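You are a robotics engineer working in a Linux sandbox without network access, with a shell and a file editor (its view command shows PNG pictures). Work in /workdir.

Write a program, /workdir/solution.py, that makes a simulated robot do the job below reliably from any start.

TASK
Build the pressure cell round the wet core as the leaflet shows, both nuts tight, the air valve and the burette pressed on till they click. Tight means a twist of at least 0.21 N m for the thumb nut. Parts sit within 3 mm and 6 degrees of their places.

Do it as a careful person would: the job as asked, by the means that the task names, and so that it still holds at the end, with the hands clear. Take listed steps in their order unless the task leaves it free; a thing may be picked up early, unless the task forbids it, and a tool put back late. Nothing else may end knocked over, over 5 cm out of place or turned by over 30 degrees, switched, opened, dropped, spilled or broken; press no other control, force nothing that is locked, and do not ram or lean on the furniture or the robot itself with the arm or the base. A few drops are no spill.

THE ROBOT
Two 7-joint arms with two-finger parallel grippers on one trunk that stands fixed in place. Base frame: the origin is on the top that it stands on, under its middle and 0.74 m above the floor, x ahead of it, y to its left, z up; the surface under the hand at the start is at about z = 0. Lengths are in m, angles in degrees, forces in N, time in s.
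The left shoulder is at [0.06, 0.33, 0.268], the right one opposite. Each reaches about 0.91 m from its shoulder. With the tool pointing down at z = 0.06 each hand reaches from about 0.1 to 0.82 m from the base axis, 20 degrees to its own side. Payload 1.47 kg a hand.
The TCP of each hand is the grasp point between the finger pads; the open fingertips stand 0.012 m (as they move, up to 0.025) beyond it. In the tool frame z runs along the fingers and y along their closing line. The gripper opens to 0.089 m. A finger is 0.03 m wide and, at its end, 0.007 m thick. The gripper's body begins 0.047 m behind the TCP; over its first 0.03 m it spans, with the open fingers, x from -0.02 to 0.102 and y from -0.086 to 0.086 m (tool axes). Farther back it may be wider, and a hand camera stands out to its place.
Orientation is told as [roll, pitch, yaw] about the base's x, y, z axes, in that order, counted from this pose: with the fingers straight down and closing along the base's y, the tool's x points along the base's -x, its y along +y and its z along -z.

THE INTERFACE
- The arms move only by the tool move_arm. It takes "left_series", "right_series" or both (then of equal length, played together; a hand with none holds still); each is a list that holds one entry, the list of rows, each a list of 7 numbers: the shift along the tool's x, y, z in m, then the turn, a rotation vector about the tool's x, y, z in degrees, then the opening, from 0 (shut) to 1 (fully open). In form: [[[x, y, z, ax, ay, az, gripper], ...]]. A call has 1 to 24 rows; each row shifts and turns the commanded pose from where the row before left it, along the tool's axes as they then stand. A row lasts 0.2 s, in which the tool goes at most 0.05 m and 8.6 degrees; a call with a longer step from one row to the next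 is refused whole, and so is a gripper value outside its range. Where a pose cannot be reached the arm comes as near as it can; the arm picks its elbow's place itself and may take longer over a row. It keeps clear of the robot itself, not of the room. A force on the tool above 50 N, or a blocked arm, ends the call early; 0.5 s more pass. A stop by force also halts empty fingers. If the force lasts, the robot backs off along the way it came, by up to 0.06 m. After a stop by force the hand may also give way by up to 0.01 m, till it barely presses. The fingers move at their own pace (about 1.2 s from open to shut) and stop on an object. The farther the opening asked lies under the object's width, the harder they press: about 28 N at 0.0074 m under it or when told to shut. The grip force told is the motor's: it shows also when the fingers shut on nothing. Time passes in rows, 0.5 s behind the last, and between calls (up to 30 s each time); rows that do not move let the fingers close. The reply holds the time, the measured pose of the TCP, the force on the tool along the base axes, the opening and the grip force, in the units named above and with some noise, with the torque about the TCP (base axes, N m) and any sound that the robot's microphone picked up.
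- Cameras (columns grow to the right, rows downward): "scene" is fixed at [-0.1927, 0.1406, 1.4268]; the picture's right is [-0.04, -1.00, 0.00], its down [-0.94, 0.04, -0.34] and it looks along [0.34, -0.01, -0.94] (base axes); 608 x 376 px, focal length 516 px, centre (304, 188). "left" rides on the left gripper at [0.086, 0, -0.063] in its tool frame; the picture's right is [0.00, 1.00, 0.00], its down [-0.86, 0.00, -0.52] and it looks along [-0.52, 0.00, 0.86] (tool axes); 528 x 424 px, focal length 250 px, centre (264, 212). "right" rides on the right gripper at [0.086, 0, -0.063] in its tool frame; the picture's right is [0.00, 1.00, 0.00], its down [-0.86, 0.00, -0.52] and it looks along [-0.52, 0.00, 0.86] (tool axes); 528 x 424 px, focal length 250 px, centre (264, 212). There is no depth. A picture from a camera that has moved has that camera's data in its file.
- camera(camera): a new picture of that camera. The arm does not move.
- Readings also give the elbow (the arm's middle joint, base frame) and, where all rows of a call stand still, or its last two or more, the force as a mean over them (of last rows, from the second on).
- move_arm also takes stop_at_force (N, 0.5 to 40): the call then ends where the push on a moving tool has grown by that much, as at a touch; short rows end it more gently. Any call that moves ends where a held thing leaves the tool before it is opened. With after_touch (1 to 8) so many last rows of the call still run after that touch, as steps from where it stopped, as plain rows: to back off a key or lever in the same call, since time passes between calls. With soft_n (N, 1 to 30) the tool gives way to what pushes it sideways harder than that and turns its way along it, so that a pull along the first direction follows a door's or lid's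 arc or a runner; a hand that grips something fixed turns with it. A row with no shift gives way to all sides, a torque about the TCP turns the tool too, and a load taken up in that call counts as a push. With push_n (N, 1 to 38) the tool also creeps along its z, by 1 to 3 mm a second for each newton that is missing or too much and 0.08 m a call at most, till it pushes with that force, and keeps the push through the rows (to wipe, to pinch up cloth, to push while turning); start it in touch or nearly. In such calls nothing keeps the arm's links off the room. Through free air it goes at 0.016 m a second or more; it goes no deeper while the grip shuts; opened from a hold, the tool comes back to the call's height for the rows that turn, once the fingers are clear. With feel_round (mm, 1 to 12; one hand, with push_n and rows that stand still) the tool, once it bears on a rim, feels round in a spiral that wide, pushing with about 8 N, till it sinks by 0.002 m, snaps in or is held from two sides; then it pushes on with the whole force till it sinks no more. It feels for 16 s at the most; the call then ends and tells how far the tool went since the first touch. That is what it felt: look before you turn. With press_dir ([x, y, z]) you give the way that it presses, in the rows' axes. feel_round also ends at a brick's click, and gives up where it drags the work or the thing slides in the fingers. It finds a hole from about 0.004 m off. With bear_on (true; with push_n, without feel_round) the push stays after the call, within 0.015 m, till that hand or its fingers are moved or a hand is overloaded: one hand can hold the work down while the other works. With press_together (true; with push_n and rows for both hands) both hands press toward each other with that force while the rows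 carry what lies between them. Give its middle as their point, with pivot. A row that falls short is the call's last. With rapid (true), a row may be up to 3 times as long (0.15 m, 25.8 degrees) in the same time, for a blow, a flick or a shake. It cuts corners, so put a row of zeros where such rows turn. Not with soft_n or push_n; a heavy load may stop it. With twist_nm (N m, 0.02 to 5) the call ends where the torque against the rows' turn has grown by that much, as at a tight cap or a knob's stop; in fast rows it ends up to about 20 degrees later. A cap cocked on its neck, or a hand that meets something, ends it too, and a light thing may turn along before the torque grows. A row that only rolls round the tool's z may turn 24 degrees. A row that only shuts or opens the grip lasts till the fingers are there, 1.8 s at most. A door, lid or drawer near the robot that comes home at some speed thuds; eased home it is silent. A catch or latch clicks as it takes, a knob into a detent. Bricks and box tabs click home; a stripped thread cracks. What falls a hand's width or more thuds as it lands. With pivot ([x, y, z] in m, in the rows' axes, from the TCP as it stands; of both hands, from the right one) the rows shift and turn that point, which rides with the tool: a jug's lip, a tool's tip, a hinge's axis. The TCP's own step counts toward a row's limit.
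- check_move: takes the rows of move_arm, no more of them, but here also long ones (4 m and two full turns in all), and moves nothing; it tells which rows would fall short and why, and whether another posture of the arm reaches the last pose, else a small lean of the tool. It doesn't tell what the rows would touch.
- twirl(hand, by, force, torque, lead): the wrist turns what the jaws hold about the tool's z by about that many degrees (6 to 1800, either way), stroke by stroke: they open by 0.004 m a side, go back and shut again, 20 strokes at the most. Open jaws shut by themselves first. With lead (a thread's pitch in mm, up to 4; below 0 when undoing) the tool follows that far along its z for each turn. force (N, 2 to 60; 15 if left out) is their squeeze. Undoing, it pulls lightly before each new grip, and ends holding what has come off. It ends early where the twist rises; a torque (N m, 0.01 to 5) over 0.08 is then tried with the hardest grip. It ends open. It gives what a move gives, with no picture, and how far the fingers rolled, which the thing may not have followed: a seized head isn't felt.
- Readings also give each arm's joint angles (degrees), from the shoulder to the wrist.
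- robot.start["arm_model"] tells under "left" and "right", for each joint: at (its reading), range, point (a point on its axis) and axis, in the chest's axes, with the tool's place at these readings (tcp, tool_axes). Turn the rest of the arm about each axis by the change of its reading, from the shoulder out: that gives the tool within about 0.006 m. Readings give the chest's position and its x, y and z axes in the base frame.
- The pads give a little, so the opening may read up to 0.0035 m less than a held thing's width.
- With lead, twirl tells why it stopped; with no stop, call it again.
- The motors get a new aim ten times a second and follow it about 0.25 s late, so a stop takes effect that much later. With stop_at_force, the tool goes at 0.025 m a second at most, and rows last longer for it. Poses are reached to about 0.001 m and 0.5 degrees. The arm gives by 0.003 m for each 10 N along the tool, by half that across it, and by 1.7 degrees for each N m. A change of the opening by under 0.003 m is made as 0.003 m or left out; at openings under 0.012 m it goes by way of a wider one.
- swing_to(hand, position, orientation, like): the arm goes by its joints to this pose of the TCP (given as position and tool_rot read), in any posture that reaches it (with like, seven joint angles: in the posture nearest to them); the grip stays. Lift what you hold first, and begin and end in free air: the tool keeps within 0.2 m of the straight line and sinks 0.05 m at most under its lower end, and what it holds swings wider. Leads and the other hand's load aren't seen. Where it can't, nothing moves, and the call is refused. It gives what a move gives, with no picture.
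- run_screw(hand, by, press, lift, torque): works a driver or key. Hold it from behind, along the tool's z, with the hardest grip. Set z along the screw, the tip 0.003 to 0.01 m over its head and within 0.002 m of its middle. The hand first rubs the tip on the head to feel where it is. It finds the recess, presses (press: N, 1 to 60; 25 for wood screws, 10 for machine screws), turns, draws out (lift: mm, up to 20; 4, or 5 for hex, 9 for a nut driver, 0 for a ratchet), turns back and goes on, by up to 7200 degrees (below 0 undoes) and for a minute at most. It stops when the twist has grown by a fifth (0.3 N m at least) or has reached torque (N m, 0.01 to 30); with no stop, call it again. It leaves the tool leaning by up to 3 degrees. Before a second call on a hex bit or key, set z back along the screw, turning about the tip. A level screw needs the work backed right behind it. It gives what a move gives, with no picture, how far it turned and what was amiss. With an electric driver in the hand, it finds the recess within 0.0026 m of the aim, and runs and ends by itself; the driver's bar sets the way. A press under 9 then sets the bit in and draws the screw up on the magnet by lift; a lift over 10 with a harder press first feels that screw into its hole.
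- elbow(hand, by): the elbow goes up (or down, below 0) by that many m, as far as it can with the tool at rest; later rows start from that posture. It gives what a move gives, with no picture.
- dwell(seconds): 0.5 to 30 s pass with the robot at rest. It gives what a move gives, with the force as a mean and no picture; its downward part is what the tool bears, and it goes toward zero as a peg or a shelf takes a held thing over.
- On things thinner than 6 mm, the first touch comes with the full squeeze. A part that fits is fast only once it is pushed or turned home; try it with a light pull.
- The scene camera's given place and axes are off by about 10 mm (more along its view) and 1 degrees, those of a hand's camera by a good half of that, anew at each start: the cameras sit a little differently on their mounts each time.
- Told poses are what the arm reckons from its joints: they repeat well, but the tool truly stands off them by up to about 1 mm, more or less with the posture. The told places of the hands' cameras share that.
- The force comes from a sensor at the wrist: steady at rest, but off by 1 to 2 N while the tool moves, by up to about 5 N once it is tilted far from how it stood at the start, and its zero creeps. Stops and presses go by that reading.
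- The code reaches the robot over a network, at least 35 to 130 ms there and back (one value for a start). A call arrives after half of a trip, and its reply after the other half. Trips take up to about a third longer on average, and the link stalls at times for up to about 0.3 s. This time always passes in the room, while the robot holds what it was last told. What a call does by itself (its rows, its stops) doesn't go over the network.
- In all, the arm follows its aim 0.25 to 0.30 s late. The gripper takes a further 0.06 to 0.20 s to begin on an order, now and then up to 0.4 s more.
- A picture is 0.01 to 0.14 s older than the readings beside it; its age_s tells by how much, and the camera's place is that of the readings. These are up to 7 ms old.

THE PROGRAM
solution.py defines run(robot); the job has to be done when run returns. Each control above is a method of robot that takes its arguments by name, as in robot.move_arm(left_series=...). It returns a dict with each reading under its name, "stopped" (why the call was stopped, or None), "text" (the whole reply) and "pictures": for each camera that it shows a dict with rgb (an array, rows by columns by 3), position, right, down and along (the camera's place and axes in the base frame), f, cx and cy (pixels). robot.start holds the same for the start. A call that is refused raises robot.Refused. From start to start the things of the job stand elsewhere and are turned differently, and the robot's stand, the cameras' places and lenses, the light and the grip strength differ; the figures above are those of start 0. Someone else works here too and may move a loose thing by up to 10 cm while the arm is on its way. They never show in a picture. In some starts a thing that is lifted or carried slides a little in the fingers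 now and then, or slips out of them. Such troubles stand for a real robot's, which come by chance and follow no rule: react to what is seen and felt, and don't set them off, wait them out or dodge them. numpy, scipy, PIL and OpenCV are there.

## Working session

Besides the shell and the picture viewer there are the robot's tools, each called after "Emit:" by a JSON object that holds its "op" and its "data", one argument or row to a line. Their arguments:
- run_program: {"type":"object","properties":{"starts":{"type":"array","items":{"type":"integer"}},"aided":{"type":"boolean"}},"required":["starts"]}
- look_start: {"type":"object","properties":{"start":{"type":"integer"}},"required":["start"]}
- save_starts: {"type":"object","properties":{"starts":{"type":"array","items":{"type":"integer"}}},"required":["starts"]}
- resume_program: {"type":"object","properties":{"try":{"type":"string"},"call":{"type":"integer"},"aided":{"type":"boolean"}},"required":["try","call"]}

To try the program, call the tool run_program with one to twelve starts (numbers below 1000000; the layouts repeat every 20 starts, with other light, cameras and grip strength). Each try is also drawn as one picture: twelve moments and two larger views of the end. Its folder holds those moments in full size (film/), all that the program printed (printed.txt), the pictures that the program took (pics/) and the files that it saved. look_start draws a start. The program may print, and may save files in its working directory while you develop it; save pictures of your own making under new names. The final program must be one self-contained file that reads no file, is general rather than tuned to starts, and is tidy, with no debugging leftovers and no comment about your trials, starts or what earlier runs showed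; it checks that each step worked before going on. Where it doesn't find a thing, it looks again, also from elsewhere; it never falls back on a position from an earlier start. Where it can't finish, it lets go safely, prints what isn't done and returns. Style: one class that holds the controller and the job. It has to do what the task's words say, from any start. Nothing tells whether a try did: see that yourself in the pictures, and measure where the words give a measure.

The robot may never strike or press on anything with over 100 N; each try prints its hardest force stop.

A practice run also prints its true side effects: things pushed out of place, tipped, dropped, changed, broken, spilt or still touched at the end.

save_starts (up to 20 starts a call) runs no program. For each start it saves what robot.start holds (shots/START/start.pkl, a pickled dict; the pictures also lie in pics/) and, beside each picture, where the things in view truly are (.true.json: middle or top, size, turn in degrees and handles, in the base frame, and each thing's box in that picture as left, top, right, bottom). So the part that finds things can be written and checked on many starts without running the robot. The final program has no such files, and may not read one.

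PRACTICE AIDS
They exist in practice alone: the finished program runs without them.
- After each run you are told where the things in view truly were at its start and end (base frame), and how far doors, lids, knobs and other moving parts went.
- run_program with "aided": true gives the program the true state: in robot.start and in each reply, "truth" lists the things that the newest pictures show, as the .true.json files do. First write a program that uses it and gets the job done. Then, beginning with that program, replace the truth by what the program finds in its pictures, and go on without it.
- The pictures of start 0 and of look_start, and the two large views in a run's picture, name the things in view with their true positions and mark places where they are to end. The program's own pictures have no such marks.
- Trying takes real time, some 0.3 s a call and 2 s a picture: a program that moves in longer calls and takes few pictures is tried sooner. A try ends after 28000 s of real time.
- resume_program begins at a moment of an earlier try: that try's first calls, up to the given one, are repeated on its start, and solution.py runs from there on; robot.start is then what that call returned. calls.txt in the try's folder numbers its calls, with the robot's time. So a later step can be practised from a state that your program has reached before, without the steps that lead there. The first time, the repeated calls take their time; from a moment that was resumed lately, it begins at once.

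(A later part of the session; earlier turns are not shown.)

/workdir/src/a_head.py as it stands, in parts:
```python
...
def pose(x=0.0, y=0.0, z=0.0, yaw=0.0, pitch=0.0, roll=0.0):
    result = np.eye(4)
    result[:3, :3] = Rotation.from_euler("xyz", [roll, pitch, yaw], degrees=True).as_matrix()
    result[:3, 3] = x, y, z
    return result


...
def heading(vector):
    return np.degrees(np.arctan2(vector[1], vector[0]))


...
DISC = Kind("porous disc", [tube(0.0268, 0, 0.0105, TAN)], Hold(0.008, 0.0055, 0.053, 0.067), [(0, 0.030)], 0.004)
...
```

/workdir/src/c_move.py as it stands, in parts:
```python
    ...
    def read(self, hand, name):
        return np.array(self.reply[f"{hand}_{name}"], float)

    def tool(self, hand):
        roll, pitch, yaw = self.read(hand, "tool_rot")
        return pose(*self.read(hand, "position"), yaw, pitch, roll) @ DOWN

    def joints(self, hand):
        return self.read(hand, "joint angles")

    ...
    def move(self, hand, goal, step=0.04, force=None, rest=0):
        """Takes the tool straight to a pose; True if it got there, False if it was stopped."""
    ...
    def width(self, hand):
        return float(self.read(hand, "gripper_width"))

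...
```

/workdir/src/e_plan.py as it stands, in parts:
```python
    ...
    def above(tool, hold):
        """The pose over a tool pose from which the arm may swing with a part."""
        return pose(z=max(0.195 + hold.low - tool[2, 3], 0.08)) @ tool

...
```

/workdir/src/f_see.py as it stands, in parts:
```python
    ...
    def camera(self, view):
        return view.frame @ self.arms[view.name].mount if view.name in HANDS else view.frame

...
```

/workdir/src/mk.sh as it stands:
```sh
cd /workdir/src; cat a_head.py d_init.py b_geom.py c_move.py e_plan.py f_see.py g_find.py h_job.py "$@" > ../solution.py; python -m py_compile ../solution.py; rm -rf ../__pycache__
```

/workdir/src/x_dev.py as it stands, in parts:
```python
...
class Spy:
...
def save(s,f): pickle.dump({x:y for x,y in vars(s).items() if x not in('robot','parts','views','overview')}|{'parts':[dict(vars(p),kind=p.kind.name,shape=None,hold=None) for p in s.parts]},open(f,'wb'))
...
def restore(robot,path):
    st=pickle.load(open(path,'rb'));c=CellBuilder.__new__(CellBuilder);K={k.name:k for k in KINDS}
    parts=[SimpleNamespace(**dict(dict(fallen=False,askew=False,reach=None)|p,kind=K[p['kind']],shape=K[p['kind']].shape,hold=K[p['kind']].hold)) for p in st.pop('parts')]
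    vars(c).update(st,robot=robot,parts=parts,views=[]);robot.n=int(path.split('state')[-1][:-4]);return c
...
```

```bash
cd /workdir; cat src/a_head.py src/d_init.py src/b_geom.py src/z_run.py src/x_dev.py src/x_exp.py src/ed.py
```

```text
"""Builds the pressure cell round the wet core, in the order of the leaflet.

Poses are 4x4 matrices in the base frame. A shape is a list of solids in its
own frame, and a body is a (pose, shape) pair. The same shapes serve to find
things in pictures and to keep the arms clear of them.
"""
import re
from collections import namedtuple
from dataclasses import make_dataclass
from itertools import chain, islice, product
from operator import itemgetter
from types import SimpleNamespace

import cv2
import numpy as np
from scipy.sparse.csgraph import dijkstra
from scipy.spatial.transform import Rotation

Solid = namedtuple("Solid", "middle half bore paint")

# A pixel carries one bit for each paint that it may show. The ranges are those of
# its lightness, redness and blueness, as logarithms against the green table.
TABLE, PAPER, BLUE, GREY, TAN, CREAM, BRASS, YELLOW, RED, BLACK, SOIL, STEEL, ANY = (1 << bit for bit in range(13))
TONES = {PAPER: ((-0.3, 2), (0.08, 0.22), (0.06, 0.24)), BLUE: ((-3, 2), (-2, 0.12), (0.38, 3)),
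         GREY: ((-1.5, 0.6), (0, 0.15), (0.1, 0.32)), TAN: ((-1.1, 0.5), (0.25, 0.42), (-0.34, -0.08)),
         CREAM: ((-0.8, 2), (0.13, 0.31), (-0.22, 0.1)), BRASS: ((-2, 2), (0.05, 0.55), (-3, -0.28)),
         RED: ((-3, 1), (0.68, 3), (-0.6, 0.3)), BLACK: ((-4, -0.65), (-0.2, 0.22), (-0.35, 0.3)),
         SOIL: ((-2, -0.3), (0.42, 0.7), (-0.55, -0.1)), STEEL: ((-1.4, 2), (0.05, 0.3), (-0.28, 0.32)),
         YELLOW: ((-1.2, 1), (0.15, 0.45), (-3, -0.4))}
GREENS = np.linspace(-0.24, 0.12, 37), np.linspace(-0.52, -0.16, 37)
CELL = 0.004
GROUND = np.stack(np.meshgrid(np.arange(-0.2, 1.0, CELL), np.arange(-0.6, 0.8, CELL), 0), -1)[:, :, 0]


def box(x0, x1, y0, y1, z0, z1, paint=ANY):
    low, high = np.array([x0, y0, z0], float), np.array([x1, y1, z1], float)
    return Solid((low + high) / 2, abs(high - low) / 2, None, paint)


def tube(radius, z0, z1, paint=ANY, bore=0.0, x=0.0):
    return box(x - radius, x + radius, -radius, radius, z0, z1, paint)._replace(bore=bore)


def pose(x=0.0, y=0.0, z=0.0, yaw=0.0, pitch=0.0, roll=0.0):
    result = np.eye(4)
    result[:3, :3] = Rotation.from_euler("xyz", [roll, pitch, yaw], degrees=True).as_matrix()
    result[:3, 3] = x, y, z
    return result


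def nudge(step):
    """The pose of a shift and a rotation vector."""
    result = np.eye(4)
    result[:3, :3] = Rotation.from_rotvec(step[3:]).as_matrix()
    result[:3, 3] = step[:3]
    return result


def carry(frame, points):
    return points @ np.swapaxes(frame[..., :3, :3], -1, -2) + frame[..., None, :3, 3]


def length(vectors):
    return np.linalg.norm(vectors, axis=-1)


def extent(shape):
    return max(length(solid.middle) + length(solid.half) for solid in shape)


def height(shape):
    return max(solid.middle[2] + solid.half[2] for solid in shape)


def heading(vector):
    return np.degrees(np.arctan2(vector[1], vector[0]))


def incline(frame):
    return np.degrees(np.arccos(np.clip(frame[2, 2], -1, 1)))


def wrap(degrees):
    return (degrees + 180) % 360 - 180


def about(point, change):
    """A change of pose, taken about a point in the room's axes."""
    return pose(*point) @ change @ pose(*-point)


inverse, first = np.linalg.inv, itemgetter(0)

HANDS = ("left", "right")
DOWN = pose(pitch=180)
FULL_OPENING = 0.0889
YAWS = range(0, 360, 15)
ARM_BALLS = 27
STUD_X, PORT_X = 0.0475, 0.106
THREAD_MM, FREE_RUN = 1.0, 1900
TWIST_ASKED, TWIST_ENOUGH = 0.3, 0.23
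TAPS = [np.eye(4)] + [pose(yaw=360 * i / count) @ pose(radius) @ pose(yaw=-360 * i / count)
                      for radius, count in ((0.001, 6), (0.0019, 11), (0.0028, 16)) for i in range(count)]

REST = np.array([0.0, -52, 0, 107, 0, 125, 0])
SURVEY = (("right", 0.42, 0.08, 70), ("right", 0.13, -0.14, 170), ("left", 0.55, 0.28, -60),
          ("left", 0.28, 0.48, -120), ("left", 0.2, 0.15, -150))
WIDER_SURVEY = (("left", 0.72, 0.3, 0), ("left", 0.55, 0.55, 30), ("right", 0.3, -0.2, 100),
                ("right", 0.05, -0.12, 150), ("left", 0.1, 0.15, -120), ("right", 0.45, 0.1, 0))

FOOT = [tube(0.066, 0, 0.02), box(-0.125, -0.04, -0.055, 0.055, 0, 0.055)]
POST = [tube(0.046, 0, 0.04), box(-0.04, 0.04, -0.03, 0.03, 0.04, 0.085),
        box(-0.125, 0.055, -0.026, 0.026, 0.085, 0.115), box(-0.02, 0.016, -0.017, 0.017, 0.115, 1.2)]
BASE = [box(-0.075, 0.1357, -0.05, 0.05, 0, 0.007, BLUE),
        box(-0.063, 0.063, -0.0385, 0.0385, 0.007, 0.033, GREY), tube(0.0284, 0.0328, 0.033, GREY),
        tube(0.013, 0.007, 0.026, x=PORT_X), tube(0.003, 0.026, 0.037, x=PORT_X),
        tube(0.003, 0.033, 0.126, x=STUD_X), tube(0.003, 0.033, 0.126, x=-STUD_X),
        box(-0.098, -0.075, -0.012, 0.012, 0, 0.004), box(0.1357, 0.1587, -0.012, 0.012, 0, 0.004)]
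SHEET = [box(-0.21, 0.21, 0, 0.3, -0.002, 0, PAPER)]
SHEET_LEAN, SHEET_FOLD = pose(roll=62), pose(y=0.3, roll=-141)

# pinch: the height on the axis that the pads take; low: how far over the part's lowest point the fingertips
# stay; width and wide: the opening on it and round it; wall: how far off the axis a ring is taken;
# final: whether the part can go onto its seat in this hold, or only be shifted.
Hold = namedtuple("Hold", "pinch low width wide wall final", defaults=(0, True))
# yaw: the side from which the tool comes; tilt: its lean about the closing line; aside: its shift along the pads.
Style = namedtuple("Style", "hold yaw tilt aside", defaults=(0, 0))
# seats: (x, z) of its foot on the base; lead: how far over its seat it meets what it goes into or onto.
Kind = make_dataclass("Kind", "name shape hold seats lead".split(), eq=False)

DISC = Kind("porous disc", [tube(0.0268, 0, 0.0105, TAN)], Hold(0.008, 0.0055, 0.053, 0.067), [(0, 0.030)], 0.004)
SLEEVE = Kind("seal sleeve", [tube(0.030, 0, 0.0145, BLACK, 0.0278)],
              Hold(0.012, 0.0085, 0.007, 0.022, 0.0266), [(0, 0.034)], 0.0065)
CORE = Kind("wet core", [tube(0.0267, 0, 0.050, STEEL), tube(0.025, 0.0499, 0.0503, SOIL)],
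            Hold(0.036, 0.024, 0.053, 0.067), [(0, 0.041)], 0.0075)
COLLAR = Kind("seal collar", [tube(0.030, 0.0085, 0.013, RED, 0.0225), tube(0.030, 0, 0.0085, RED, 0.028)],
              Hold(0.011, 0.009, 0.013, 0.028, 0.0234), [(0, 0.0825)], 0.0085)
HEAD = Kind("cell head", [tube(0.030, 0, 0.012, CREAM), tube(0.014, 0.012, 0.026, CREAM),
                          tube(0.0048, 0.026, 0.036), box(-0.04, 0.04, -0.0065, 0.0065, 0.0004, 0.0116, CREAM),
                          *(tube(0.011, 0, 0.012, CREAM, 0.0036, x) for x in (STUD_X, -STUD_X))],
            Hold(0.02, 0.014, 0.028, 0.042), [(0, 0.096)], 0.031)
SPACER = Kind("spacer", [tube(0.010, 0, 0.0098, STEEL, 0.004)],
              Hold(0.007, 0.002, 0.020, 0.034), [(STUD_X, 0.108), (-STUD_X, 0.108)], 0.019)
NUT = Kind("thumb nut", [tube(0.014, 0.005, 0.016, BRASS, 0.0032), tube(0.007, 0, 0.005, BRASS, 0.0032)],
           Hold(0.010, 0.003, 0.027, 0.041), [(STUD_X, 0.124), (-STUD_X, 0.124)], 0.003)
VALVE = Kind("air valve", [tube(0.011, 0, 0.028, BLUE), tube(0.006, 0.028, 0.033, BRASS),
                           tube(0.0034, 0.033, 0.045, BRASS)], Hold(0.024, 0.008, 0.022, 0.036), [(0, 0.122)], 0.01)
BURETTE = Kind("burette", [tube(0.013, 0, 0.02, BRASS), tube(0.0085, 0.02, 0.12), tube(0.0096, 0.12, 0.128, YELLOW)],
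               Hold(0.085, 0.068, 0.017, 0.04), [(PORT_X, 0.028)], 0.01)
VALVE_BY_ENDS = Hold(0.0225, 0.002, 0.045, 0.057, final=False)
SHALLOW = (DISC, SLEEVE, COLLAR)
KINDS = (DISC, SLEEVE, CORE, COLLAR, HEAD, SPACER, NUT, VALVE, BURETTE)
CLICKING = (VALVE, BURETTE)
SEARCH_ORDER = (HEAD, CORE, DISC, COLLAR, SLEEVE, VALVE, BURETTE, NUT, SPACER)


class Unfinished(Exception):
    """A step that could not be done."""


class CellBuilder:
    """The controller and the job."""

    def __init__(self, robot):
        self.robot, self.reply = robot, robot.start
        self.chest = np.array(robot.start["chest position"], float)
        self.arms = {}
        for hand, side in zip(HANDS, (1, -1)):
            model = robot.start["arm_model"][hand]
            self.arms[hand] = SimpleNamespace(
                model=model, side=side, shoulder=self.chest + model["point"][1], aim=self.tool(hand),
                opening=min(self.width(hand), FULL_OPENING), load=None, parked=False,
                mount=inverse(self.tool(hand)) @ self.camera_pose(robot.start["pictures"][hand]))
        self.greens = dict.fromkeys(("scene", *HANDS), 0)
        self.overview = self.make_view("scene", robot.start["pictures"]["scene"])
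        self.base = self.leaflet = None
        self.table = np.ones(GROUND.shape[:2], bool)
        self.floor, self.clicked = 0.28, False
        self.walls, self.views = [], []
        self.parts = [SimpleNamespace(kind=kind, shape=kind.shape, hold=kind.hold, pose=None, last=None, grasp=None,
                                      reach=None, fallen=False, askew=False, seated=False)
                      for kind in SEARCH_ORDER for _ in kind.seats]

    @staticmethod
    def camera_pose(picture):
        result = pose(*picture["position"])
        axes = np.transpose([picture["right"], picture["down"], picture["along"]])
        result[:3, :3] = Rotation.from_matrix(axes).as_matrix()
        return result

    def fixtures(self):
        """The robot's own stand and, once it is found, the leaflet."""
        result = [(np.eye(4), POST)] + [(pose(*arm.shoulder[:2]), FOOT) for arm in self.arms.values()]
        if self.leaflet is not None:
            result += [(self.leaflet, SHEET), (self.leaflet @ SHEET_FOLD, SHEET)]
        return result

    def bodies(self, without=()):
        """What stands on the table, as far as it is known."""
        result = [(part.pose, part.shape) for part in self.parts
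                  if part.pose is not None and part.grasp is None and not any(part is skipped for skipped in without)]
        return result + self.fixtures() + [(self.base, BASE)] * (self.base is not None)

    # ------------------------------------------------------------ geometry

    @staticmethod
    def distance(points, bodies):
        """Signed distance from each point to the nearest of the bodies."""
        nearest = np.full(points.shape[:-1], 1.0)
        for frame, shape in bodies:
            local = (points - frame[:3, 3]) @ frame[:3, :3]
            near = length(local) < extent(shape) + 0.15
            local, least = local[near], nearest[near]
            for middle, half, bore, _ in shape:
                out = abs(local - middle)
                if bore is None:
                    out -= half
                else:
                    radius = length(out[:, :2])
                    side = np.maximum(radius - half[0], bore - radius if bore else -1)
                    out = np.stack([side, out[:, 2] - half[2]], -1)
                least = np.minimum(least, length(np.maximum(out, 0)) + np.minimum(out.max(-1), 0))
            nearest[near] = least
        return nearest

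    @staticmethod
    def trace(eye, rays, bodies, grow=0.0):
        """After how many lengths each ray from the eye meets a body, grown by so much, and the paint there."""
        depths, paints = np.full(len(rays), np.inf), np.zeros(len(rays), np.uint16)
        units = rays / length(rays)[:, None]
        for frame, shape in bodies:
            origin = (eye - frame[:3, 3]) @ frame[:3, :3]
            passing = origin @ origin - (units @ (frame[:3, 3] - eye)) ** 2
            near = np.flatnonzero(passing < (extent(shape) + abs(grow)) ** 2)
            ray = rays[near] @ frame[:3, :3] + 1e-12
            flat = (ray[:, :2] ** 2).sum(1)
            for middle, half, bore, paint in shape if len(near) else ():
                start = origin - middle
                a, b = (-half - grow - start) / ray, (half + grow - start) / ray
                enter, leave = np.maximum(np.minimum(a, b).max(1), 0), np.maximum(a, b).min(1)
                if bore is not None:
                    closest = -(ray[:, :2] @ start[:2]) / flat
                    miss = start[:2] @ start[:2] - closest ** 2 * flat
                    outer, inner = (np.sqrt(np.maximum(r * r - miss, 0) / flat)
                                    for r in (half[0] + grow, max(bore - grow, 0) if bore else 0))
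                    enter, leave = np.maximum(enter, closest - outer), np.minimum(leave, closest + outer)
                    enter = np.where(abs(enter - closest) < inner, closest + inner, enter)
                hit = (enter < leave) & (enter < depths[near]) & (half.min() + grow > 0)
                depths[near[hit]], paints[near[hit]] = enter[hit], paint
        return depths, paints

    @staticmethod
    def balls(shape):
        """Rows of (x, y, z, radius) that roughly fill a shape."""
        rows = []
        for middle, half, bore, _ in shape:
            radius = half.min()
            spans = [np.linspace(radius - h, h - radius, int(np.ceil(1.2 * (h / radius - 1))) + 1) for h in half]
            rows += [[*(middle + at), radius] for at in product(*spans)
                     if bore is None or np.hypot(*at[:2]) <= half[0] - radius + 0.002]
        return np.array(rows)

    @staticmethod
    def fingertip(opening):
        """How far the fingertips stand beyond the TCP."""
        return np.sqrt(0.055 ** 2 - (opening / 2 - 0.009) ** 2) - 0.03

    def finger_shape(self, opening):
        pad, tip = opening / 2, self.fingertip(opening)
        return [solid for side in (-1, 1) for solid in (
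            box(-0.015, 0.015, side * pad, side * (pad + 0.007), tip - 0.016, tip),
            box(-0.015, 0.015, side * pad, side * (pad + 0.0135), tip - 0.055, tip - 0.014),
            box(-0.016, 0.016, side * (pad + 0.006), side * (pad + 0.028), tip - 0.07, tip - 0.042),
            box(-0.016, 0.016, side * (pad + 0.012), side * (pad + 0.045), -0.085, -0.042))]

    def hand_shape(self, hand, opening):
        x, y, z = self.arms[hand].mount[:3, 3]
        return self.finger_shape(opening) + [
            box(-0.023, 0.023, -0.052, 0.052, -0.1, -0.047), box(-0.038, 0.038, -0.04, 0.04, -0.17, -0.085),
            box(-0.058, -0.03, -0.019, 0.019, -0.122, -0.08), box(0.03, x, -0.012, 0.012, -0.14, -0.1),
            box(x - 0.025, x + 0.025, y - 0.025, y + 0.025, z - 0.045, z + 0.012)]

    # ---------------------------------------------------------- kinematics

    def forward(self, hand, joints):
        """Tool poses, joint axes and points on these axes for rows of joint angles."""
        model = self.arms[hand].model
        turn = np.tile(np.eye(3), (len(joints), 1, 1))
        shift = np.tile(self.chest, (len(joints), 1))
        axes, points = [], []
        for axis, point, angle in zip(model["axis"], model["point"], np.radians(joints - model["at"]).T):
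            axes.append(turn @ axis)
            points.append(turn @ point + shift)
            turn = Rotation.from_rotvec(axes[-1] * angle[:, None]).as_matrix() @ turn
            shift = points[-1] - turn @ point
        tool = np.tile(np.eye(4), (len(joints), 1, 1))
        tool[:, :3, :3] = turn @ np.transpose(model["tool_axes"])
        tool[:, :3, 3] = turn @ model["tcp"] + shift
        return tool, np.stack(axes, 1), np.stack(points, 1)

    def postures(self, hand, goals, seeds=None):
        """Joint angles with the elbow up for each tool pose; NaN where there are none."""
        arm, goals = self.arms[hand], np.array(goals)
        low, high = np.transpose(arm.model["range"])
        result = np.full((len(goals), 7), np.nan)
        for forearm in (0, 70, -70) if seeds is None else (None,):
            todo = np.isnan(result[:, 0]) & ((not forearm) | (goals[:, 2, 2] > -0.99))
            goal = goals[todo]
            if not len(goal):
                continue
            if seeds is None:
                wrist = goal[:, :3, 3] - 0.25 * goal[:, :3, 2] - arm.shoulder
                joints = np.tile([0.0, 0, 0, 110, forearm, 70, 0], (len(goal), 1))
                joints[:, 0] = -arm.side * heading(wrist.T)
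                twist = np.swapaxes(self.forward(hand, joints)[0], 1, 2)[:, :3, :3] @ goal[:, :3, :3]
                joints[:, 6] = heading(twist[:, :2, 1].T) - 90
                joints[:, 6] *= -arm.side
            else:
                joints = np.nan_to_num(seeds)
            for _ in range(30):
                tool, axes, points = self.forward(hand, joints)
                turn = Rotation.from_matrix(goal[:, :3, :3] @ np.swapaxes(tool[:, :3, :3], 1, 2)).as_rotvec()
                error = np.hstack([goal[:, :3, 3] - tool[:, :3, 3], 0.3 * turn])
                if length(error).max() < 2e-4:
                    break
                slope = np.concatenate([np.cross(axes, tool[:, None, :3, 3] - points), 0.3 * axes], -1)
                slope[:, 2] = 0
                step = slope @ np.linalg.solve(np.swapaxes(slope, 1, 2) @ slope + 1e-4 * np.eye(6), error[..., None])
                joints += np.degrees(step[..., 0] / np.maximum(abs(step).max(1) / 0.5, 1))
            if seeds is None:
                joints = wrap(joints)
            good = (length(error) < 1e-3) & (joints > low + 4).all(1) & (joints < high - 4).all(1)
            good &= (joints[:, 3] > 28) & (abs(joints[:, 4]) < 115)
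            result[np.flatnonzero(todo)[good]] = joints[good]
        return result

    def arm_balls(self, hand, joints, opening, load=None):
        """Ball middles for each posture, and radii, from the arm's foot out to the fingers and their load."""
        tool, axes, points = self.forward(hand, joints)
        side, along = self.arms[hand].side, tool[:, :3, 2]
        shoulder, elbow, wrist, flange = (points[:, i] for i in (1, 3, 5, 6))
        upper = (points[:, 2] - shoulder) / 0.293
        fore = axes[:, 4] * np.sign((axes[:, 4] * (wrist - elbow)).sum(1))[:, None]
        bulge1, bulge3, bulge5 = -0.07 * side * axes[:, 1], 0.075 * side * axes[:, 3], 0.055 * side * axes[:, 5]
        links = [(shoulder * [1, 1, 0], shoulder, 6, 0.052),
                 (shoulder + bulge1, shoulder + bulge1 + 0.12 * upper, 3, 0.05),
                 (shoulder + 0.14 * upper, shoulder + 0.24 * upper, 3, 0.05),
                 (elbow, elbow + bulge3, 2, 0.046),
                 (wrist - 0.25 * fore + bulge3, wrist - 0.25 * fore, 2, 0.046),
                 (wrist - 0.2 * fore, wrist - 0.15 * fore, 2, 0.044),
                 (wrist - 0.1 * fore + bulge5, wrist + bulge5, 3, 0.04),
                 (wrist, flange - 0.11 * along, 2, 0.046),
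                 (flange - 0.06 * along, flange + 0.06 * along, 4, 0.042)]
        gripper = self.balls(self.hand_shape(hand, opening))
        middles = [np.linspace(a, b, count, axis=1) for a, b, count, _ in links] + [carry(tool, gripper[:, :3])]
        radii = [np.full(count, radius) for _, _, count, radius in links] + [gripper[:, 3]]
        if load:
            filling = self.balls(load[1])
            middles.append(carry(tool @ load[0], filling[:, :3]))
            radii.append(filling[:, 3])
        return np.concatenate(middles, 1), np.concatenate(radii)

    @staticmethod
    def ball_gap(middles, radii, other_middles, other_radii):
        squares = ((middles ** 2).sum(-1)[..., None] + (other_middles ** 2).sum(-1)[..., None, :]
                   - 2 * middles @ np.swapaxes(other_middles, -1, -2))
        return (np.sqrt(np.maximum(squares, 0)) - radii[:, None] - other_radii).min((-1, -2))

    def clearance(self, hand, joints, opening, load=None, without=(), planning=False, floor=0.0):
        """The least gap to the room, the things and the robot itself in each posture; -1 for none.

        Down at the work, where no floor is given, the fingers' gaps count threefold.
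        In planning, the other arm is taken to be parked.
        """
        result = np.full(len(joints), -1.0)
        valid = ~np.isnan(joints).any(1)
        if not valid.any():
            return result
        middles, radii = self.arm_balls(hand, joints[valid], opening, load)
        moving, slim = middles[:, 6:], radii[6:] < 0.009
        gaps = self.distance(moving, self.bodies(without))
        for normal, offset in self.walls:
            gaps = np.minimum(gaps, offset - moving[..., :2] @ normal)
        gaps[:, 6:] = np.minimum(gaps, moving[..., 2] - floor + 0.05 * slim)[:, 6:]
        gaps -= radii[6:]
        gaps[:, slim] *= 1 if floor else 3
        own = self.ball_gap(middles[:, 18:], radii[18:], middles[:, :12], radii[:12])
        other = self.other(hand)
        posture = REST if planning and not self.arms[other].parked else self.joints(other)
        other_middles, other_radii = self.arm_balls(other, posture[None], self.arms[other].opening)
        foreign = self.ball_gap(middles, radii, other_middles[0], other_radii)
        result[valid] = np.minimum(gaps.min(1), np.minimum(own, foreign - 0.03))
        return result


def run(robot):
    CellBuilder(robot).build()

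import pickle,time,traceback,os
np.set_printoptions(precision=4,suppress=True,linewidth=200)
T0=time.time();TR=open('trace.txt','w',buffering=1);DEPTH=[0];PICS=[];CTX=[]
def say(*a): print('  '*DEPTH[0],*a,file=TR)
def short(x):
    if isinstance(x,SimpleNamespace): return x.kind.name if hasattr(x,'kind') else 'view%s'%getattr(x,'n','')
    if isinstance(x,Kind): return x.name
    if isinstance(x,Style): return 'S(%s%d,%d,%g)'%('' if x.hold.final else 'w%g,low%g,'%(x.hold.width,x.hold.low),x.yaw,x.tilt,x.aside)
    if isinstance(x,set): return str(len(x))
    if isinstance(x,np.ndarray): return 'P%s/%d'%(x[:3,3].round(4),round(np.degrees(np.arccos(np.clip(abs(x[2,2]),0,1))))) if x.shape==(4,4) else str(x.round(0).astype(int)) if x.shape==(7,) else 'arr'
    if isinstance(x,(tuple,list)): return '('+','.join(short(y) for y in x[:5])+')' if not isinstance(x,Solid) else 's'
    if isinstance(x,(float,np.floating)): return '%.4g'%x
    return str(x)[:60]
class Spy:
    def __init__(s,r): s.r=r;s.start=r.start;s.Refused=r.Refused;s.n=0;s.clock=r.start['clock'];s.truth=None
    def __getattr__(s,n):
        f=getattr(s.r,n)
        def g(**k):
            try: r=f(**k)
            except s.r.Refused as e:
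                say('REFUSED',n,{a:np.round(b,2).tolist() if isinstance(b,list) else b for a,b in k.items() if 'series' not in a},e);raise
            s.n+=1;s.clock=r.get('clock',s.clock);s.truth=r.get('truth',s.truth)
            h=k.get('hand') or ('left' if 'left_series' in k else 'right')
            o={a:b for a,b in k.items() if 'series' not in a and a not in('hand','press_dir')}
            if n=='check_move' and 'every row' not in r['text']: say('CHECK',r['text'][:200])
            if n=='twirl' or (n=='move_arm' and (o or r['stopped'] or r.get('heard'))) or (n=='swing_to' and (r['stopped'] or r.get('heard'))):
                say('#%d'%s.n,n,o if n!='swing_to' else '',r[h+'_position'],r[h+'_tool_rot'],'w',r[h+'_gripper_width'],'F',r[h+'_wrist_force'],'M',r[h+'_moment'],{a:str(b)[:200 if 'feel' in a or n=='twirl' or 'push_n' in k else 45] for a,b in r.items() if not a.startswith(('left','right','chest','clock','truth','pictures','text','stopped in')) and b})
            return r
        return g
def save(s,f): pickle.dump({x:y for x,y in vars(s).items() if x not in('robot','parts','views','overview')}|{'parts':[dict(vars(p),kind=p.kind.name,shape=None,hold=None) for p in s.parts]},open(f,'wb'))
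def traced(name):
    f=getattr(CellBuilder,name)
    def g(s,*a,**k):
        quiet=name in('measure','proud','holds','settle','grip','plan','lose','look_at_load','look_at','travel','park')
        if not quiet: say('>',name,short(list(a)),'t=%.0f #%d w=%.0f'%(s.robot.clock,s.robot.n,time.time()-T0));DEPTH[0]+=1;CTX.append(name)
        g0=s.arms[a[0]].load.grasp if name=='look_at_load' else None
        if name in('install','tighten'):
            save(s,'state%d.pkl'%s.robot.n)
        try: r=f(s,*a,**k)
        finally:
            if not quiet: DEPTH[0]-=1;CTX.pop()
        if g0 is not None:
            g1=s.arms[a[0]].load.grasp;say('load',short(r),'shift',((g1-g0)[:3,3]*1000).round(2),'turn',Rotation.from_matrix(g1[:3,:3]@g0[:3,:3].T).as_rotvec(degrees=True).round(1))
        elif name=='measure': say('measure',short(list(a[:2])),short(a[0].pose),short(r))
        elif name in('travel','park','look_at'):
            if not r: say('FAILED',name,short(list(a)))
        elif quiet: say(name,short(list(a)),'=',short(r))
        elif r is not None: say('<',name,short(r))
        return r
    setattr(CellBuilder,name,g)
for _n in 'learn_room install tighten twirl find_parts plan pick approach deliver insert measure look_at_load settle press_home release inspect lose travel park look_at stand_back feel_round'.split():
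    if hasattr(CellBuilder,_n): traced(_n)
_look,_search,_proud,_fit,_match=CellBuilder.look,CellBuilder.search,CellBuilder.proud,CellBuilder.fit,CellBuilder.match
def look(s,h):
    v=_look(s,h);v.n=len(PICS);a=s.arms[h]
    PICS.append(dict(n=v.n,name=h,jpg=cv2.imencode('.png',v.rgb)[1],frame=v.frame,f=v.f,centre=v.centre,balls=v.balls,width=s.width(h),mount=a.mount,ctx='/'.join(CTX),call=s.robot.n,base=s.base,leaflet=s.leaflet,
        parts=[(p.kind.name,p.pose,p.grasp,p.seated) for p in s.parts],truth=s.robot.truth))
    return v
def search(s,shape,*a,**k):
    r=_search(s,shape,*a,**k);say('search',[k.name for k in KINDS if k.shape is shape],len(s.views),short(r),'askew'*bool(k));return r
def proud(s,*a):
    r=_proud(s,*a);say('proud %.1f side'%(r*1000),((s.tool(a[0])@s.arms[a[0]].load.grasp-a[1])[:2,3]*1000).round(2));return r
def fit(s,frame,shape,*a,**k):
    r=_fit(s,frame,shape,*a,**k)
    if shape is BASE and s.base is not None: say('base fit',((r[0]-frame)[:3,3]*1000).round(2),'%.2f'%heading((r[0]@inverse(frame))[:,0]),'share %.2f'%r[1])
    return r
def match(s,*a,**k):
    r=_match(s,*a,**k)
    if k: say('match %.2f'%r[0])
    return r
CellBuilder.look,CellBuilder.search,CellBuilder.proud,CellBuilder.fit,CellBuilder.match=look,search,proud,fit,match
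RESUME=None
def restore(robot,path):
    st=pickle.load(open(path,'rb'));c=CellBuilder.__new__(CellBuilder);K={k.name:k for k in KINDS}
    parts=[SimpleNamespace(**dict(dict(fallen=False,askew=False,reach=None)|p,kind=K[p['kind']],shape=K[p['kind']].shape,hold=K[p['kind']].hold)) for p in st.pop('parts')]
    vars(c).update(st,robot=robot,parts=parts,views=[]);robot.n=int(path.split('state')[-1][:-4]);return c
def run(robot):
    robot=Spy(robot);t=time.process_time()
    try:
        if RESUME: resumed(restore(robot,RESUME))
        else: CellBuilder(robot).build()
    except Exception: traceback.print_exc();say(traceback.format_exc())
    print('END cpu=%.0f wall=%.0f'%(time.process_time()-t,time.time()-T0));pickle.dump(PICS,open('pics.pkl','wb'))
def run(robot):
    c=restore(Spy(robot),'/workdir/runs/032_start200/state64.pkl');c.reply=robot.start;c.robot=robot
    h='right';c.arms[h].aim=c.tool(h);c.arms[h].opening=c.width(h)
    def rep(tag): print(tag,c.read(h,'position'),c.read(h,'tool_rot'),'F',c.read(h,'wrist_force'),'M',c.read(h,'moment'),c.joints(h),c.read(h,'elbow'),c.reply['stopped'])
    rep('start');robot.camera(camera='scene');robot.camera(camera='right')
    for i in range(8):
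        c.move(h,pose(z=0.015)@c.arms[h].aim,0.005,10);rep('up')
        if c.reply['stopped']: robot.camera(camera='scene');robot.camera(camera='right');print(c.reply['text']);break
def edit(f,*pairs):
    s=open(f).read()
    for a,b in pairs:
        if isinstance(a,tuple):
            i=s.index(a[0]);j=s.index(a[1],i) if a[1] else len(s);s=s[:i]+b+s[j:]
        else:
            assert s.count(a)==1,(f,a,s.count(a));s=s.replace(a,b)
    open(f,'w').write(s)
```

```bash
cd /workdir; ls runs | tail -20; ls runs/032_start200 | head -40; sed -n 55,75p runs/032_start200/calls.txt | cut -c1-260; grep -n '#6[0-9] ' runs/032_start200/trace.txt | cut -c1-300 | head -20; cat runs/033*/printed.txt | cut -c1-260 | head -30
```

```text
031_start177
031_start178
031_start179
031_start185
031_start192
031_start194
031_start198
032_start200
032_start201
032_start203
032_start205
032_start208
032_start212
032_start213
032_start214
032_start216
032_start217
032_start218
032_start219
033_start200
calls.txt
film
film.png
pics
pics.pkl
printed.txt
solution.py
state147.pkl
state199.pkl
state223.pkl
state247.pkl
state271.pkl
state295.pkl
state319.pkl
state343.pkl
state40.pkl
state417.pkl
state448.pkl
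state64.pkl
trace.txt
55 105.8 s camera
56 108.0 s move_arm
57 108.0 s camera
58 109.3 s move_arm
59 110.3 s move_arm
60 111.3 s move_arm
61 113.3 s move_arm
62 114.3 s move_arm
63 115.1 s move_arm
64 115.2 s camera
65 116.8 s swing_to
66 117.8 s swing_to
67 118.9 s swing_to
68 119.9 s swing_to
69 121.0 s swing_to
70 122.1 s swing_to
71 123.1 s swing_to
72 124.1 s swing_to
73 125.1 s swing_to
74 126.2 s swing_to
75 127.2 s swing_to
38:       #61 move_arm {'stop_at_force': 4} [0.4142, 0.1795, 0.0593] [0.2, -1.9, 89.8] w 0.0524 F [-0.2, -0.6, 0.4] M [-0.04, 0.01, 0.01] {'stopped': 'stopped in row 7 (right hand): the force on t'}
42:     > release (right,P[0.414  0.1805 0.031 ]/0) t=113 #61 w=248
43:       #63 move_arm {} [0.4136, 0.1789, 0.0636] [0.2, -1.9, 89.8] w 0.0623 F [0.5, 0.8, 0.2] M [-0.08, 0.03, 0.0] {'stopped': 'stopped in row 2 (right hand): the force on t', 'stops so far': '1, the hardest at 50 N'}
44:     > inspect (right,porous disc,P[0.414  0.1805 0.031 ]/0) t=115 #63 w=250
47: > install (seal sleeve,P[0.    0.    0.034]/0) t=115 #64 w=251
48:   > find_parts (left,(seal sleeve)) t=115 #64 w=251
50:   > pick (left,seal sleeve,S(345,0,0),[-19 -30   0 149   0  61 146]) t=115 #64 w=252
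51:     > approach (left,seal sleeve,S(345,0,0),[-19 -30   0 149   0  61 146]) t=115 #64 w=252
52:       #65 swing_to  [0.4152, 0.1772, 0.0652] [-0.3, -0.9, 87.9] w 0.0623 F [-0.1, -0.2, 0.8] M [0.03, -0.03, 0.01] {'stopped': 'stopped (right hand): the force on the tool p', 'stops so far': '2, the hardest at 76 N', 'stopped (right hand)': 'the force on the tool passed its limit at 76 '}
53:       #66 swing_to  [0.4136, 0.1771, 0.063] [0.3, -1.0, 87.7] w 0.0623 F [0.1, 0.0, -0.1] M [0.0, 0.02, 0.0] {'stopped': 'stopped (right hand): the force on the tool p', 'stops so far': '3, the hardest at 76 N', 'stopped (right hand)': 'the force on the tool passed its limit at 50 '}
54:       #67 swing_to  [0.4135, 0.1761, 0.0632] [0.4, 0.0, 87.2] w 0.0623 F [0.7, 0.6, 0.3] M [-0.02, 0.06, 0.01] {'stopped': 'stopped (right hand): the force on the tool p', 'stops so far': '4, the hardest at 76 N', 'stopped (right hand)': 'the force on the tool passed its limit at 71 '}
55:       #68 swing_to  [0.4136, 0.1744, 0.0631] [0.7, 0.8, 85.7] w 0.0623 F [0.5, 0.8, 0.2] M [-0.05, 0.04, 0.01] {'stopped': 'stopped (right hand): the force on the tool p', 'stops so far': '5, the hardest at 76 N', 'stopped (right hand)': 'the force on the tool passed its limit at 73 '}
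57:       #69 swing_to  [0.4136, 0.1738, 0.0636] [0.9, 1.2, 85.0] w 0.0623 F [1.3, 1.7, -0.7] M [-0.04, 0.01, -0.02] {'stopped': 'stopped (right hand): the force on the tool p', 'stops so far': '6, the hardest at 76 N', 'stopped (right hand)': 'the force on the tool passed its limit at 54 '}
start [0.4143 0.1796 0.0594] [ 0.2 -1.9 89.8] F [-0.2  0.5  0.3] M [-0.07 -0.03  0.01] [ 54.9  39.   -0.1  90.6   1.8  49.  143.8] [ 0.1891 -0.146   0.463 ] None
up [0.4143 0.1796 0.0744] [ 0.2 -1.9 89.8] F [ 0.   0.2 -0.2] M [-0.03  0.    0.  ] [ 55.   37.6  -0.2  90.3   1.8  50.7 143.9] [ 0.1871 -0.15    0.4679] None
up [0.4141 0.1796 0.0897] [ 0.2 -1.9 89.8] F [-0.4  0.2  0. ] M [-0.03 -0.06  0.  ] [ 55.   36.3  -0.3  89.8   1.8  52.5 143.9] [ 0.1841 -0.153   0.4729] None
up [0.4144 0.1797 0.1048] [ 0.2 -1.9 89.8] F [-0.1  0.1  0.1] M [-0.01 -0.02  0.  ] [ 55.   35.1  -0.3  89.    1.8  54.4 144. ] [ 0.181  -0.157   0.4771] None
up [0.4146 0.1795 0.1195] [ 0.2 -1.9 89.8] F [0.  0.3 0. ] M [-0.04 -0.01  0.  ] [ 55.1  34.   -0.4  88.2   1.8  56.3 144. ] [ 0.1789 -0.16    0.481 ] None
up [0.4142 0.1796 0.1344] [ 0.2 -1.9 89.8] F [ 0.   0.4 -0.1] M [-0.04 -0.01 -0.01] [ 55.1  33.   -0.4  87.4   1.8  58.2 144. ] [ 0.1769 -0.1629  0.485 ] None
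up [0.4141 0.1795 0.1493] [ 0.2 -1.9 89.8] F [-0.2  0.2  0.2] M [-0.03 -0.05  0.  ] [ 55.1  32.   -0.4  86.3   1.7  60.2 144.1] [ 0.1748 -0.166   0.4888] None
up [0.4148 0.1799 0.1642] [ 0.2 -1.9 89.8] F [-0.2  0.2  0. ] M [-0.03 -0.04  0.  ] [ 55.1  31.4  -0.5  84.8   1.7  62.4 144.1] [ 0.1731 -0.168   0.491 ] None
up [0.4145 0.1795 0.1791] [ 0.2 -1.9 89.8] F [ 0.   0.2 -0.1] M [-0.04  0.    0.  ] [ 55.1  30.6  -0.5  83.6   1.7  64.3 144.2] [ 0.1711 -0.1709  0.4941] None
```

```bash
cd /workdir; cat src/e_plan.py
```

```text
    # ------------------------------------------------------------ planning

    @staticmethod
    def stance(frame):
        """1 for a part that stands upright, 0 for one that lies and -1 for one that is upside down."""
        return round(frame[2, 2])

    def styles(self, part):
        """Ways to take a part, with what each costs."""
        hold, stance = part.kind.hold, self.stance(part.pose)
        hold = hold._replace(final=not part.askew)
        deep = hold._replace(low=0.002)
        if stance == 0:
            ways = [(deep, 0, 0)]
            if part.kind is VALVE:
                ways += [(deep._replace(pinch=0.013, final=False), 0, 0.1), (VALVE_BY_ENDS, 90, 0.3),
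                         (VALVE_BY_ENDS._replace(low=0.0085), 90, 0.5)]
            return {Style(each, yaw + turn, tilt): cost + abs(tilt - 38) / 200
                    for each, yaw, cost in ways for turn in (0, 180) for tilt in range(-50, 51, 5)}
        hold = hold if stance == 1 else deep
        leaning = deep._replace(final=False) if part.kind in SHALLOW else hold
        ways = [(hold, 0, 0)] + [(hold, 0, aside) for aside in (0.009, -0.009) if not hold.wall]
        ways += [(leaning, tilt, 0) for tilt in (15, -15, 30, -30, 45, -45) if not hold.wall or abs(tilt) < 45]
        return {Style(each, yaw, tilt, aside): abs(tilt) / 40 + 70 * abs(aside)
                for yaw in YAWS for each, tilt, aside in ways}

    def grasp_pose(self, part, style):
        """The tool pose that takes a part in this style."""
        (hold, yaw, tilt, aside), stance = style, self.stance(part.pose)
        depth = {1: hold.pinch, 0: part.shape[0].half[0], -1: height(part.shape) - hold.pinch}[stance] - hold.low
        cos, sin = np.cos(np.radians(tilt)), abs(np.sin(np.radians(tilt)))
        aside += 0 if hold.wall else np.sign(tilt) * np.clip(0.015 - depth / (cos + sin), 0, 0.011)
        along = self.fingertip(hold.width) - (depth - (0.015 - abs(aside)) * sin) / cos
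        bearing, lean = heading(part.pose[:, 2]), incline(part.pose) - 90 * (1 - stance)
        level = pose(*(part.pose @ pose(z=hold.pinch))[:3, 3], bearing, lean) @ pose(yaw=-bearing * abs(stance))
        return level @ pose(yaw=yaw, pitch=tilt) @ DOWN @ pose(aside, -hold.wall, -along)

    @staticmethod
    def above(tool, hold):
        """The pose over a tool pose from which the arm may swing with a part."""
        return pose(z=max(0.195 + hold.low - tool[2, 3], 0.08)) @ tool

    def rate(self, hand, tools, part, hold, opening):
        """For tool poses at the work: a merit up to 2, or -inf where they won't do, and the posture above."""
        alive, gaps, strain = np.arange(len(tools)), np.full(len(tools), 0.025), np.zeros(len(tools))
        stages = [[pose(z=z) @ tool for tool in tools] for z in (0.001, 0.025, 0.06)]
        postures, seeds = np.zeros((len(tools), 7)), None
        for goals in np.array(stages + [[self.above(tool, hold) for tool in tools]]):
            joints = postures[alive] = self.postures(hand, goals[alive], seeds)
            gaps[alive] = np.minimum(gaps[alive], self.clearance(hand, joints, opening, None, [part], planning=True))
            beyond = np.c_[55 - joints[:, 3], joints[:, 3] - 160, abs(joints[:, 6]) - 150, 20 - abs(joints[:, 5])]
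            strain[alive] = np.fmax(strain[alive], np.maximum(beyond, 0).sum(1))
            alive = np.flatnonzero(gaps > 0.001)
            seeds = postures[alive]
        effort = abs(np.nan_to_num(postures) - self.joints(hand)).max(1) / 2000
        return np.where(gaps > 0.001, 1 + gaps / 0.025 - strain / 100 - effort, -np.inf), postures

    def placings(self, hand, part, hold, grasp, goals):
        """(merit, goal, posture above it) for the goals at which a hand can set a part down, the best first."""
        tools = goals @ inverse(grasp)
        usable = (tools[:, 2, 2] < -0.4) & (hold.final | (goals[:, 2, 3] < 0.029))
        if not usable.any():
            return []
        merits, postures = self.rate(hand, tools[usable], part, hold, hold.wide - 0.005)
        return sorted((row for row in zip(merits, goals[usable], postures) if row[0] > 0), key=first, reverse=True)

    def destinations(self, part, seat):
        """Yields sets of poses for a part, the better sets first.

        They are at its seat, upright at clear spots, lying there so that it can be stood up next, and lying anyhow.
        """
        yield np.array([seat @ pose(yaw=yaw) for yaw in ((0, 180) if part.kind is HEAD else YAWS)])
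        inside = CELL * cv2.distanceTransform(np.pad(self.table, 1).astype(np.uint8), cv2.DIST_L2, 3)[1:-1, 1:-1]
        merit = np.minimum(np.minimum(self.distance(GROUND, self.bodies([part])), inside - 0.05), 0.08)
        merit -= 0.15 * length(GROUND - self.base[:3, 3])
        for arm in self.arms.values():
            merit -= np.maximum(0.28 - length(GROUND - arm.shoulder * [1, 1, 0]), 0)
        spots = []
        for _ in range(3):
            spots.append(GROUND.reshape(-1, 3)[merit.argmax()])
            merit[length(GROUND - spots[-1]) < 0.1] = -np.inf
        yield np.array([pose(*spot, yaw) for spot in spots for yaw in YAWS])
        if self.stance(part.pose) < 1:
            goals = np.array([pose(*spot, yaw) @ self.laid(part.kind) for spot in spots for yaw in YAWS])
            style = Style(part.kind.hold._replace(low=0.002), 0, 40)
            tools = [self.grasp_pose(SimpleNamespace(pose=goal, shape=part.shape), style) for goal in goals]
            yield goals[np.max([self.rate(hand, tools, part, style.hold, style.hold.wide)[0] for hand in HANDS], 0) > 0]
            yield goals

    def plan(self, part, seat, shunned):
        """The hand and style to take a part with, so that it can be set down too, and the posture over it; or None."""
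        costs, options = self.styles(part), []
        for hand, hold in product(HANDS, {style.hold for style in costs}):
            styles = [style for style in costs if style.hold == hold and (hand, style) not in shunned]
            tools = [self.grasp_pose(part, style) for style in styles]
            if styles:
                merits, postures = self.rate(hand, tools, part, hold, hold.wide)
                options += [(merit - costs[style] - 0.1 * self.arms[hand].parked, hand, style, tool, posture)
                            for merit, style, tool, posture in zip(merits, styles, tools, postures) if merit > -np.inf]
        options.sort(key=first, reverse=True)
        round_about = self.stance(part.pose) and part.kind is not HEAD
        for goals in self.destinations(part, seat):
            best, known = (-np.inf,), {}
            for merit, hand, style, tool, posture in options:
                key = hand, style._replace(yaw=0) if round_about else style
                if merit + 1.9 > best[0] and key not in known:
                    known[key] = self.placings(hand, part, style.hold, inverse(tool) @ part.pose, goals)
                    if known[key]:
                        best = max(best, (merit + known[key][0][0], hand, style, posture), key=first)
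            if best[0] > -np.inf:
                return best[1:]
        return None
```

```bash
cd /workdir/src; cat > x_exp.py <<'E'
def run(robot):
    c=restore(Spy(robot),'/workdir/runs/032_start200/state64.pkl');c.reply=robot.start;c.robot=robot
    h='right';c.arms[h].aim=c.tool(h);c.arms[h].opening=c.width(h)
    def rep(tag): print(tag,c.read(h,'position'),c.read(h,'tool_rot'),'F',c.read(h,'wrist_force'),'M',c.read(h,'moment'),c.joints(h),c.read(h,'elbow'),c.reply['stopped'])
    rep('start');home=c.tool(h);print('base',c.base[:3,3],heading(c.base[:,0]))
    for step in (0.01,0.02,0.03,0.04,0.04):
        c.move(h,c.above(home,DISC.hold),step);rep('up %g'%step)
        if c.reply['stopped']: robot.camera(camera='scene');robot.camera(camera='right');print(c.reply['text']);break
        c.move(h,pose(z=0.08)@home,0.02);c.move(h,home,0.005,8);rep('down')
E
sh mk.sh x_dev.py x_exp.py; grep -n 'release\|deliver\|insert\|plan\|settle' ../runs/032_start200/trace.txt | head -12 | cut -c1-200
```

```text
21:   plan (porous disc,P[0.4142 0.1803 0.03  ]/0,0) = (right,S(135,0,0),[ 71   6   0 115   0  60 116])
32:   > deliver (right,porous disc,P[0.4142 0.1803 0.03  ]/0) t=104 #52 w=225
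33:     > insert (right,porous disc,P[0.4142 0.1803 0.03  ]/0) t=106 #54 w=229
37:       settle (right,P[0.414  0.1797 0.065 ]/2) = P[-0.0001  0.0004 -0.0004]/0
41:     < insert P[0.414  0.1805 0.031 ]/0
42:     > release (right,P[0.414  0.1805 0.031 ]/0) t=113 #61 w=248
49:   plan (seal sleeve,P[0.4142 0.1803 0.034 ]/0,0) = (left,S(345,0,0),[-19 -30   0 149   0  61 146])
73:   > deliver (left,seal sleeve,P[0.4142 0.1803 0.034 ]/0) t=141 #87 w=298
106:     > release (left,P[0.468 0.34  0.   ]/0) t=170 #111 w=371
108:   plan (seal sleeve,P[0.4142 0.1803 0.034 ]/0,0) = (left,S(240,0,0),[ -3 -14   0 136   0  58  57])
127:   > deliver (left,seal sleeve,P[0.4142 0.1803 0.034 ]/0) t=195 #132 w=416
130:     > insert (left,seal sleeve,P[0.4142 0.1803 0.034 ]/0) t=202 #137 w=434
```

Emit:
{"op": "resume_program", "data": {
  "try": "032_start200",
  "call": 62
}}

```text
start 200: the program ran to its end; ended at 132 s after 9 calls; force stops 1, the hardest at 50 N; side effects: none; picture: runs/034_start200/film.png
truly, at the start (base frame, m): porous disc middle [0.224, 0.134, 0.006], turned 146.0 degrees; seal sleeve middle [0.362, 0.457, 0.008], turned -158.0 degrees; wet core middle [0.564, 0.235, 0.025], turned -22.0 degrees; seal collar middle [0.727, 0.204, 0.007], turned 145.0 degrees; cell head middle [0.469, 0.087, 0.018], turned 92.0 degrees; spacer middle [0.159, -0.078, 0.005], turned 176.0 degrees; spacer middle [0.109, 0.219, 0.005], turned -148.0 degrees; air valve middle [0.285, 0.247, 0.011], turned -129.0 degrees; burette middle [0.319, -0.134, 0.064], turned 134.0 degrees; thumb nut middle [0.202, 0.023, 0.008], turned -122.0 degrees; thumb nut middle [0.243, -0.042, 0.008], turned -68.0 degrees; leaflet middle [0.532, -0.123, 0.133], turned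 -130.0 degrees
truly, at the end (base frame, m): porous disc middle [0.414, 0.18, 0.036], turned 100.0 degrees; seal sleeve middle [0.362, 0.457, 0.008], turned -158.0 degrees; wet core middle [0.564, 0.235, 0.025], turned -22.0 degrees; seal collar middle [0.727, 0.204, 0.007], turned 145.0 degrees; cell head middle [0.469, 0.087, 0.018], turned 92.0 degrees; spacer middle [0.159, -0.078, 0.005], turned 176.0 degrees; spacer middle [0.109, 0.219, 0.005], turned -148.0 degrees; air valve middle [0.285, 0.247, 0.011], turned -129.0 degrees; burette middle [0.319, -0.134, 0.064], turned 134.0 degrees; thumb nut middle [0.202, 0.023, 0.008], turned -122.0 degrees; thumb nut middle [0.243, -0.042, 0.008], turned -68.0 degrees; leaflet middle [0.532, -0.123, 0.133], turned -130.0 degrees
start [0.4143 0.1796 0.0594] [ 0.2 -1.9 89.8] F [-0.2  0.5  0.3] M [-0.07 -0.03  0.01] [ 54.9  39.   -0.1  90.6   1.8  49.  143.8] [ 0.1891 -0.146   0.463 ] None
base [0.4142 0.1803 0.    ] -135.17531807624366
up 0.01 [0.4143 0.1792 0.201 ] [ 0.2 -1.9 89.8] F [0.1 0.2 0.1] M [-0.04  0.01  0.  ] [ 55.1  29.7  -0.5  81.4   1.7  67.5 144.3] [ 0.1688 -0.174   0.497 ] None
down [0.4143 0.179  0.0593] [ 0.2 -1.9 89.8] F [-0.2  0.2  0.2] M [-0.04 -0.03  0.01] [ 55.3  39.   -0.6  90.6   2.2  49.  143.6] [ 0.189 -0.145  0.463] None
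up 0.02 [0.414  0.1786 0.2001] [ 0.1 -1.9 90.2] F [0.  0.1 0. ] M [-0.02  0.    0.  ] [ 55.5  29.6  -0.9  81.7   1.8  67.3 143.8] [ 0.1688 -0.1741  0.4971] None
down [0.4133 0.179  0.0598] [ 0.3 -1.6 90.1] F [0.2 2.4 2.4] M [-0.2   0.08 -0.06] [ 55.6  39.   -0.9  90.4   2.3  49.5 143.3] [ 0.1878 -0.145   0.4628] None
up 0.03 [0.414  0.1781 0.061 ] [ 0.6 -0.7 89.8] F [2.3 3.9 1.9] M [-0.25  0.12 -0.04] [ 55.9  39.4  -1.3  89.3   2.1  51.1 143.7] [ 0.188  -0.1429  0.4607] stopped in row 2 (right hand): the force on the tool passed its limit at 50 N (the readings are from after the stop); the commanded pose is now the measured one
clock: 131.4
left_position: [0.1729, 0.3304, 0.5031]
left_tool_rot: [0.1, 0.0, -48.6]
left_wrist_force: [0.0, -0.2, -0.3]
left_moment: [0.02, -0.01, 0.0]
left_gripper_width: 0.0887
left_finger_force: 0.1
left_joint angles: [-3.6, -52.1, 0.9, 107.0, 0.7, 125.0, 128.8]
left_elbow: [-0.139, 0.317, 0.4891]
right_position: [0.414, 0.1781, 0.061]
right_tool_rot: [0.6, -0.7, 89.8]
right_wrist_force: [2.3, 3.9, 1.9]
right_moment: [-0.25, 0.12, -0.04]
right_gripper_width: 0.0623
right_finger_force: 0.0
right_joint angles: [55.9, 39.4, -1.3, 89.3, 2.1, 51.1, 143.7]
right_elbow: [0.188, -0.1429, 0.4607]
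right joints allow a turn about the tool's z of: [50.0, -350.0]
chest position: [-0.0, 0.0001, 0.2679]
chest axes: [[1.0, 0.0, 0.0], [0.0, 1.0, 0.0], [0.0, 0.0, 1.0]]
stops so far: 1, the hardest at 50 N
stopped in row 2 (right hand): the force on the tool passed its limit at 50 N (the readings are from after the stop); the commanded pose is now the measured one
```

```bash
cd /workdir; ls runs/034_start200/pics runs/034_start200/film; python - <<'E'
from PIL import Image
import glob
f=sorted(glob.glob('runs/034_start200/pics/*.png'));print(f)
s=[x for x in f if 'scene' in x][-1];r=[x for x in f if 'right' in x][-1]
a=Image.open(s).convert('RGB');b=Image.open(r).convert('RGB')
c=Image.new('RGB',(1300,640));c.paste(a.crop((200,90,360,250)).resize((640,640),Image.LANCZOS),(0,0));c.paste(b.resize((660,530)),(640,0));c.save('v/a.png')
E
```

```text
runs/034_start200/film:
00_113s.png
01_113s.png
02_119s.png
03_119s.png
04_119s.png
05_127s.png
06_127s.png
07_132s.png
08_132s.png
09_132s.png
10_132s.png
11_132s.png

runs/034_start200/pics:
088_scene.json
088_scene.png
089_right.json
089_right.png
['runs/034_start200/pics/088_scene.png', 'runs/034_start200/pics/089_right.png']
```

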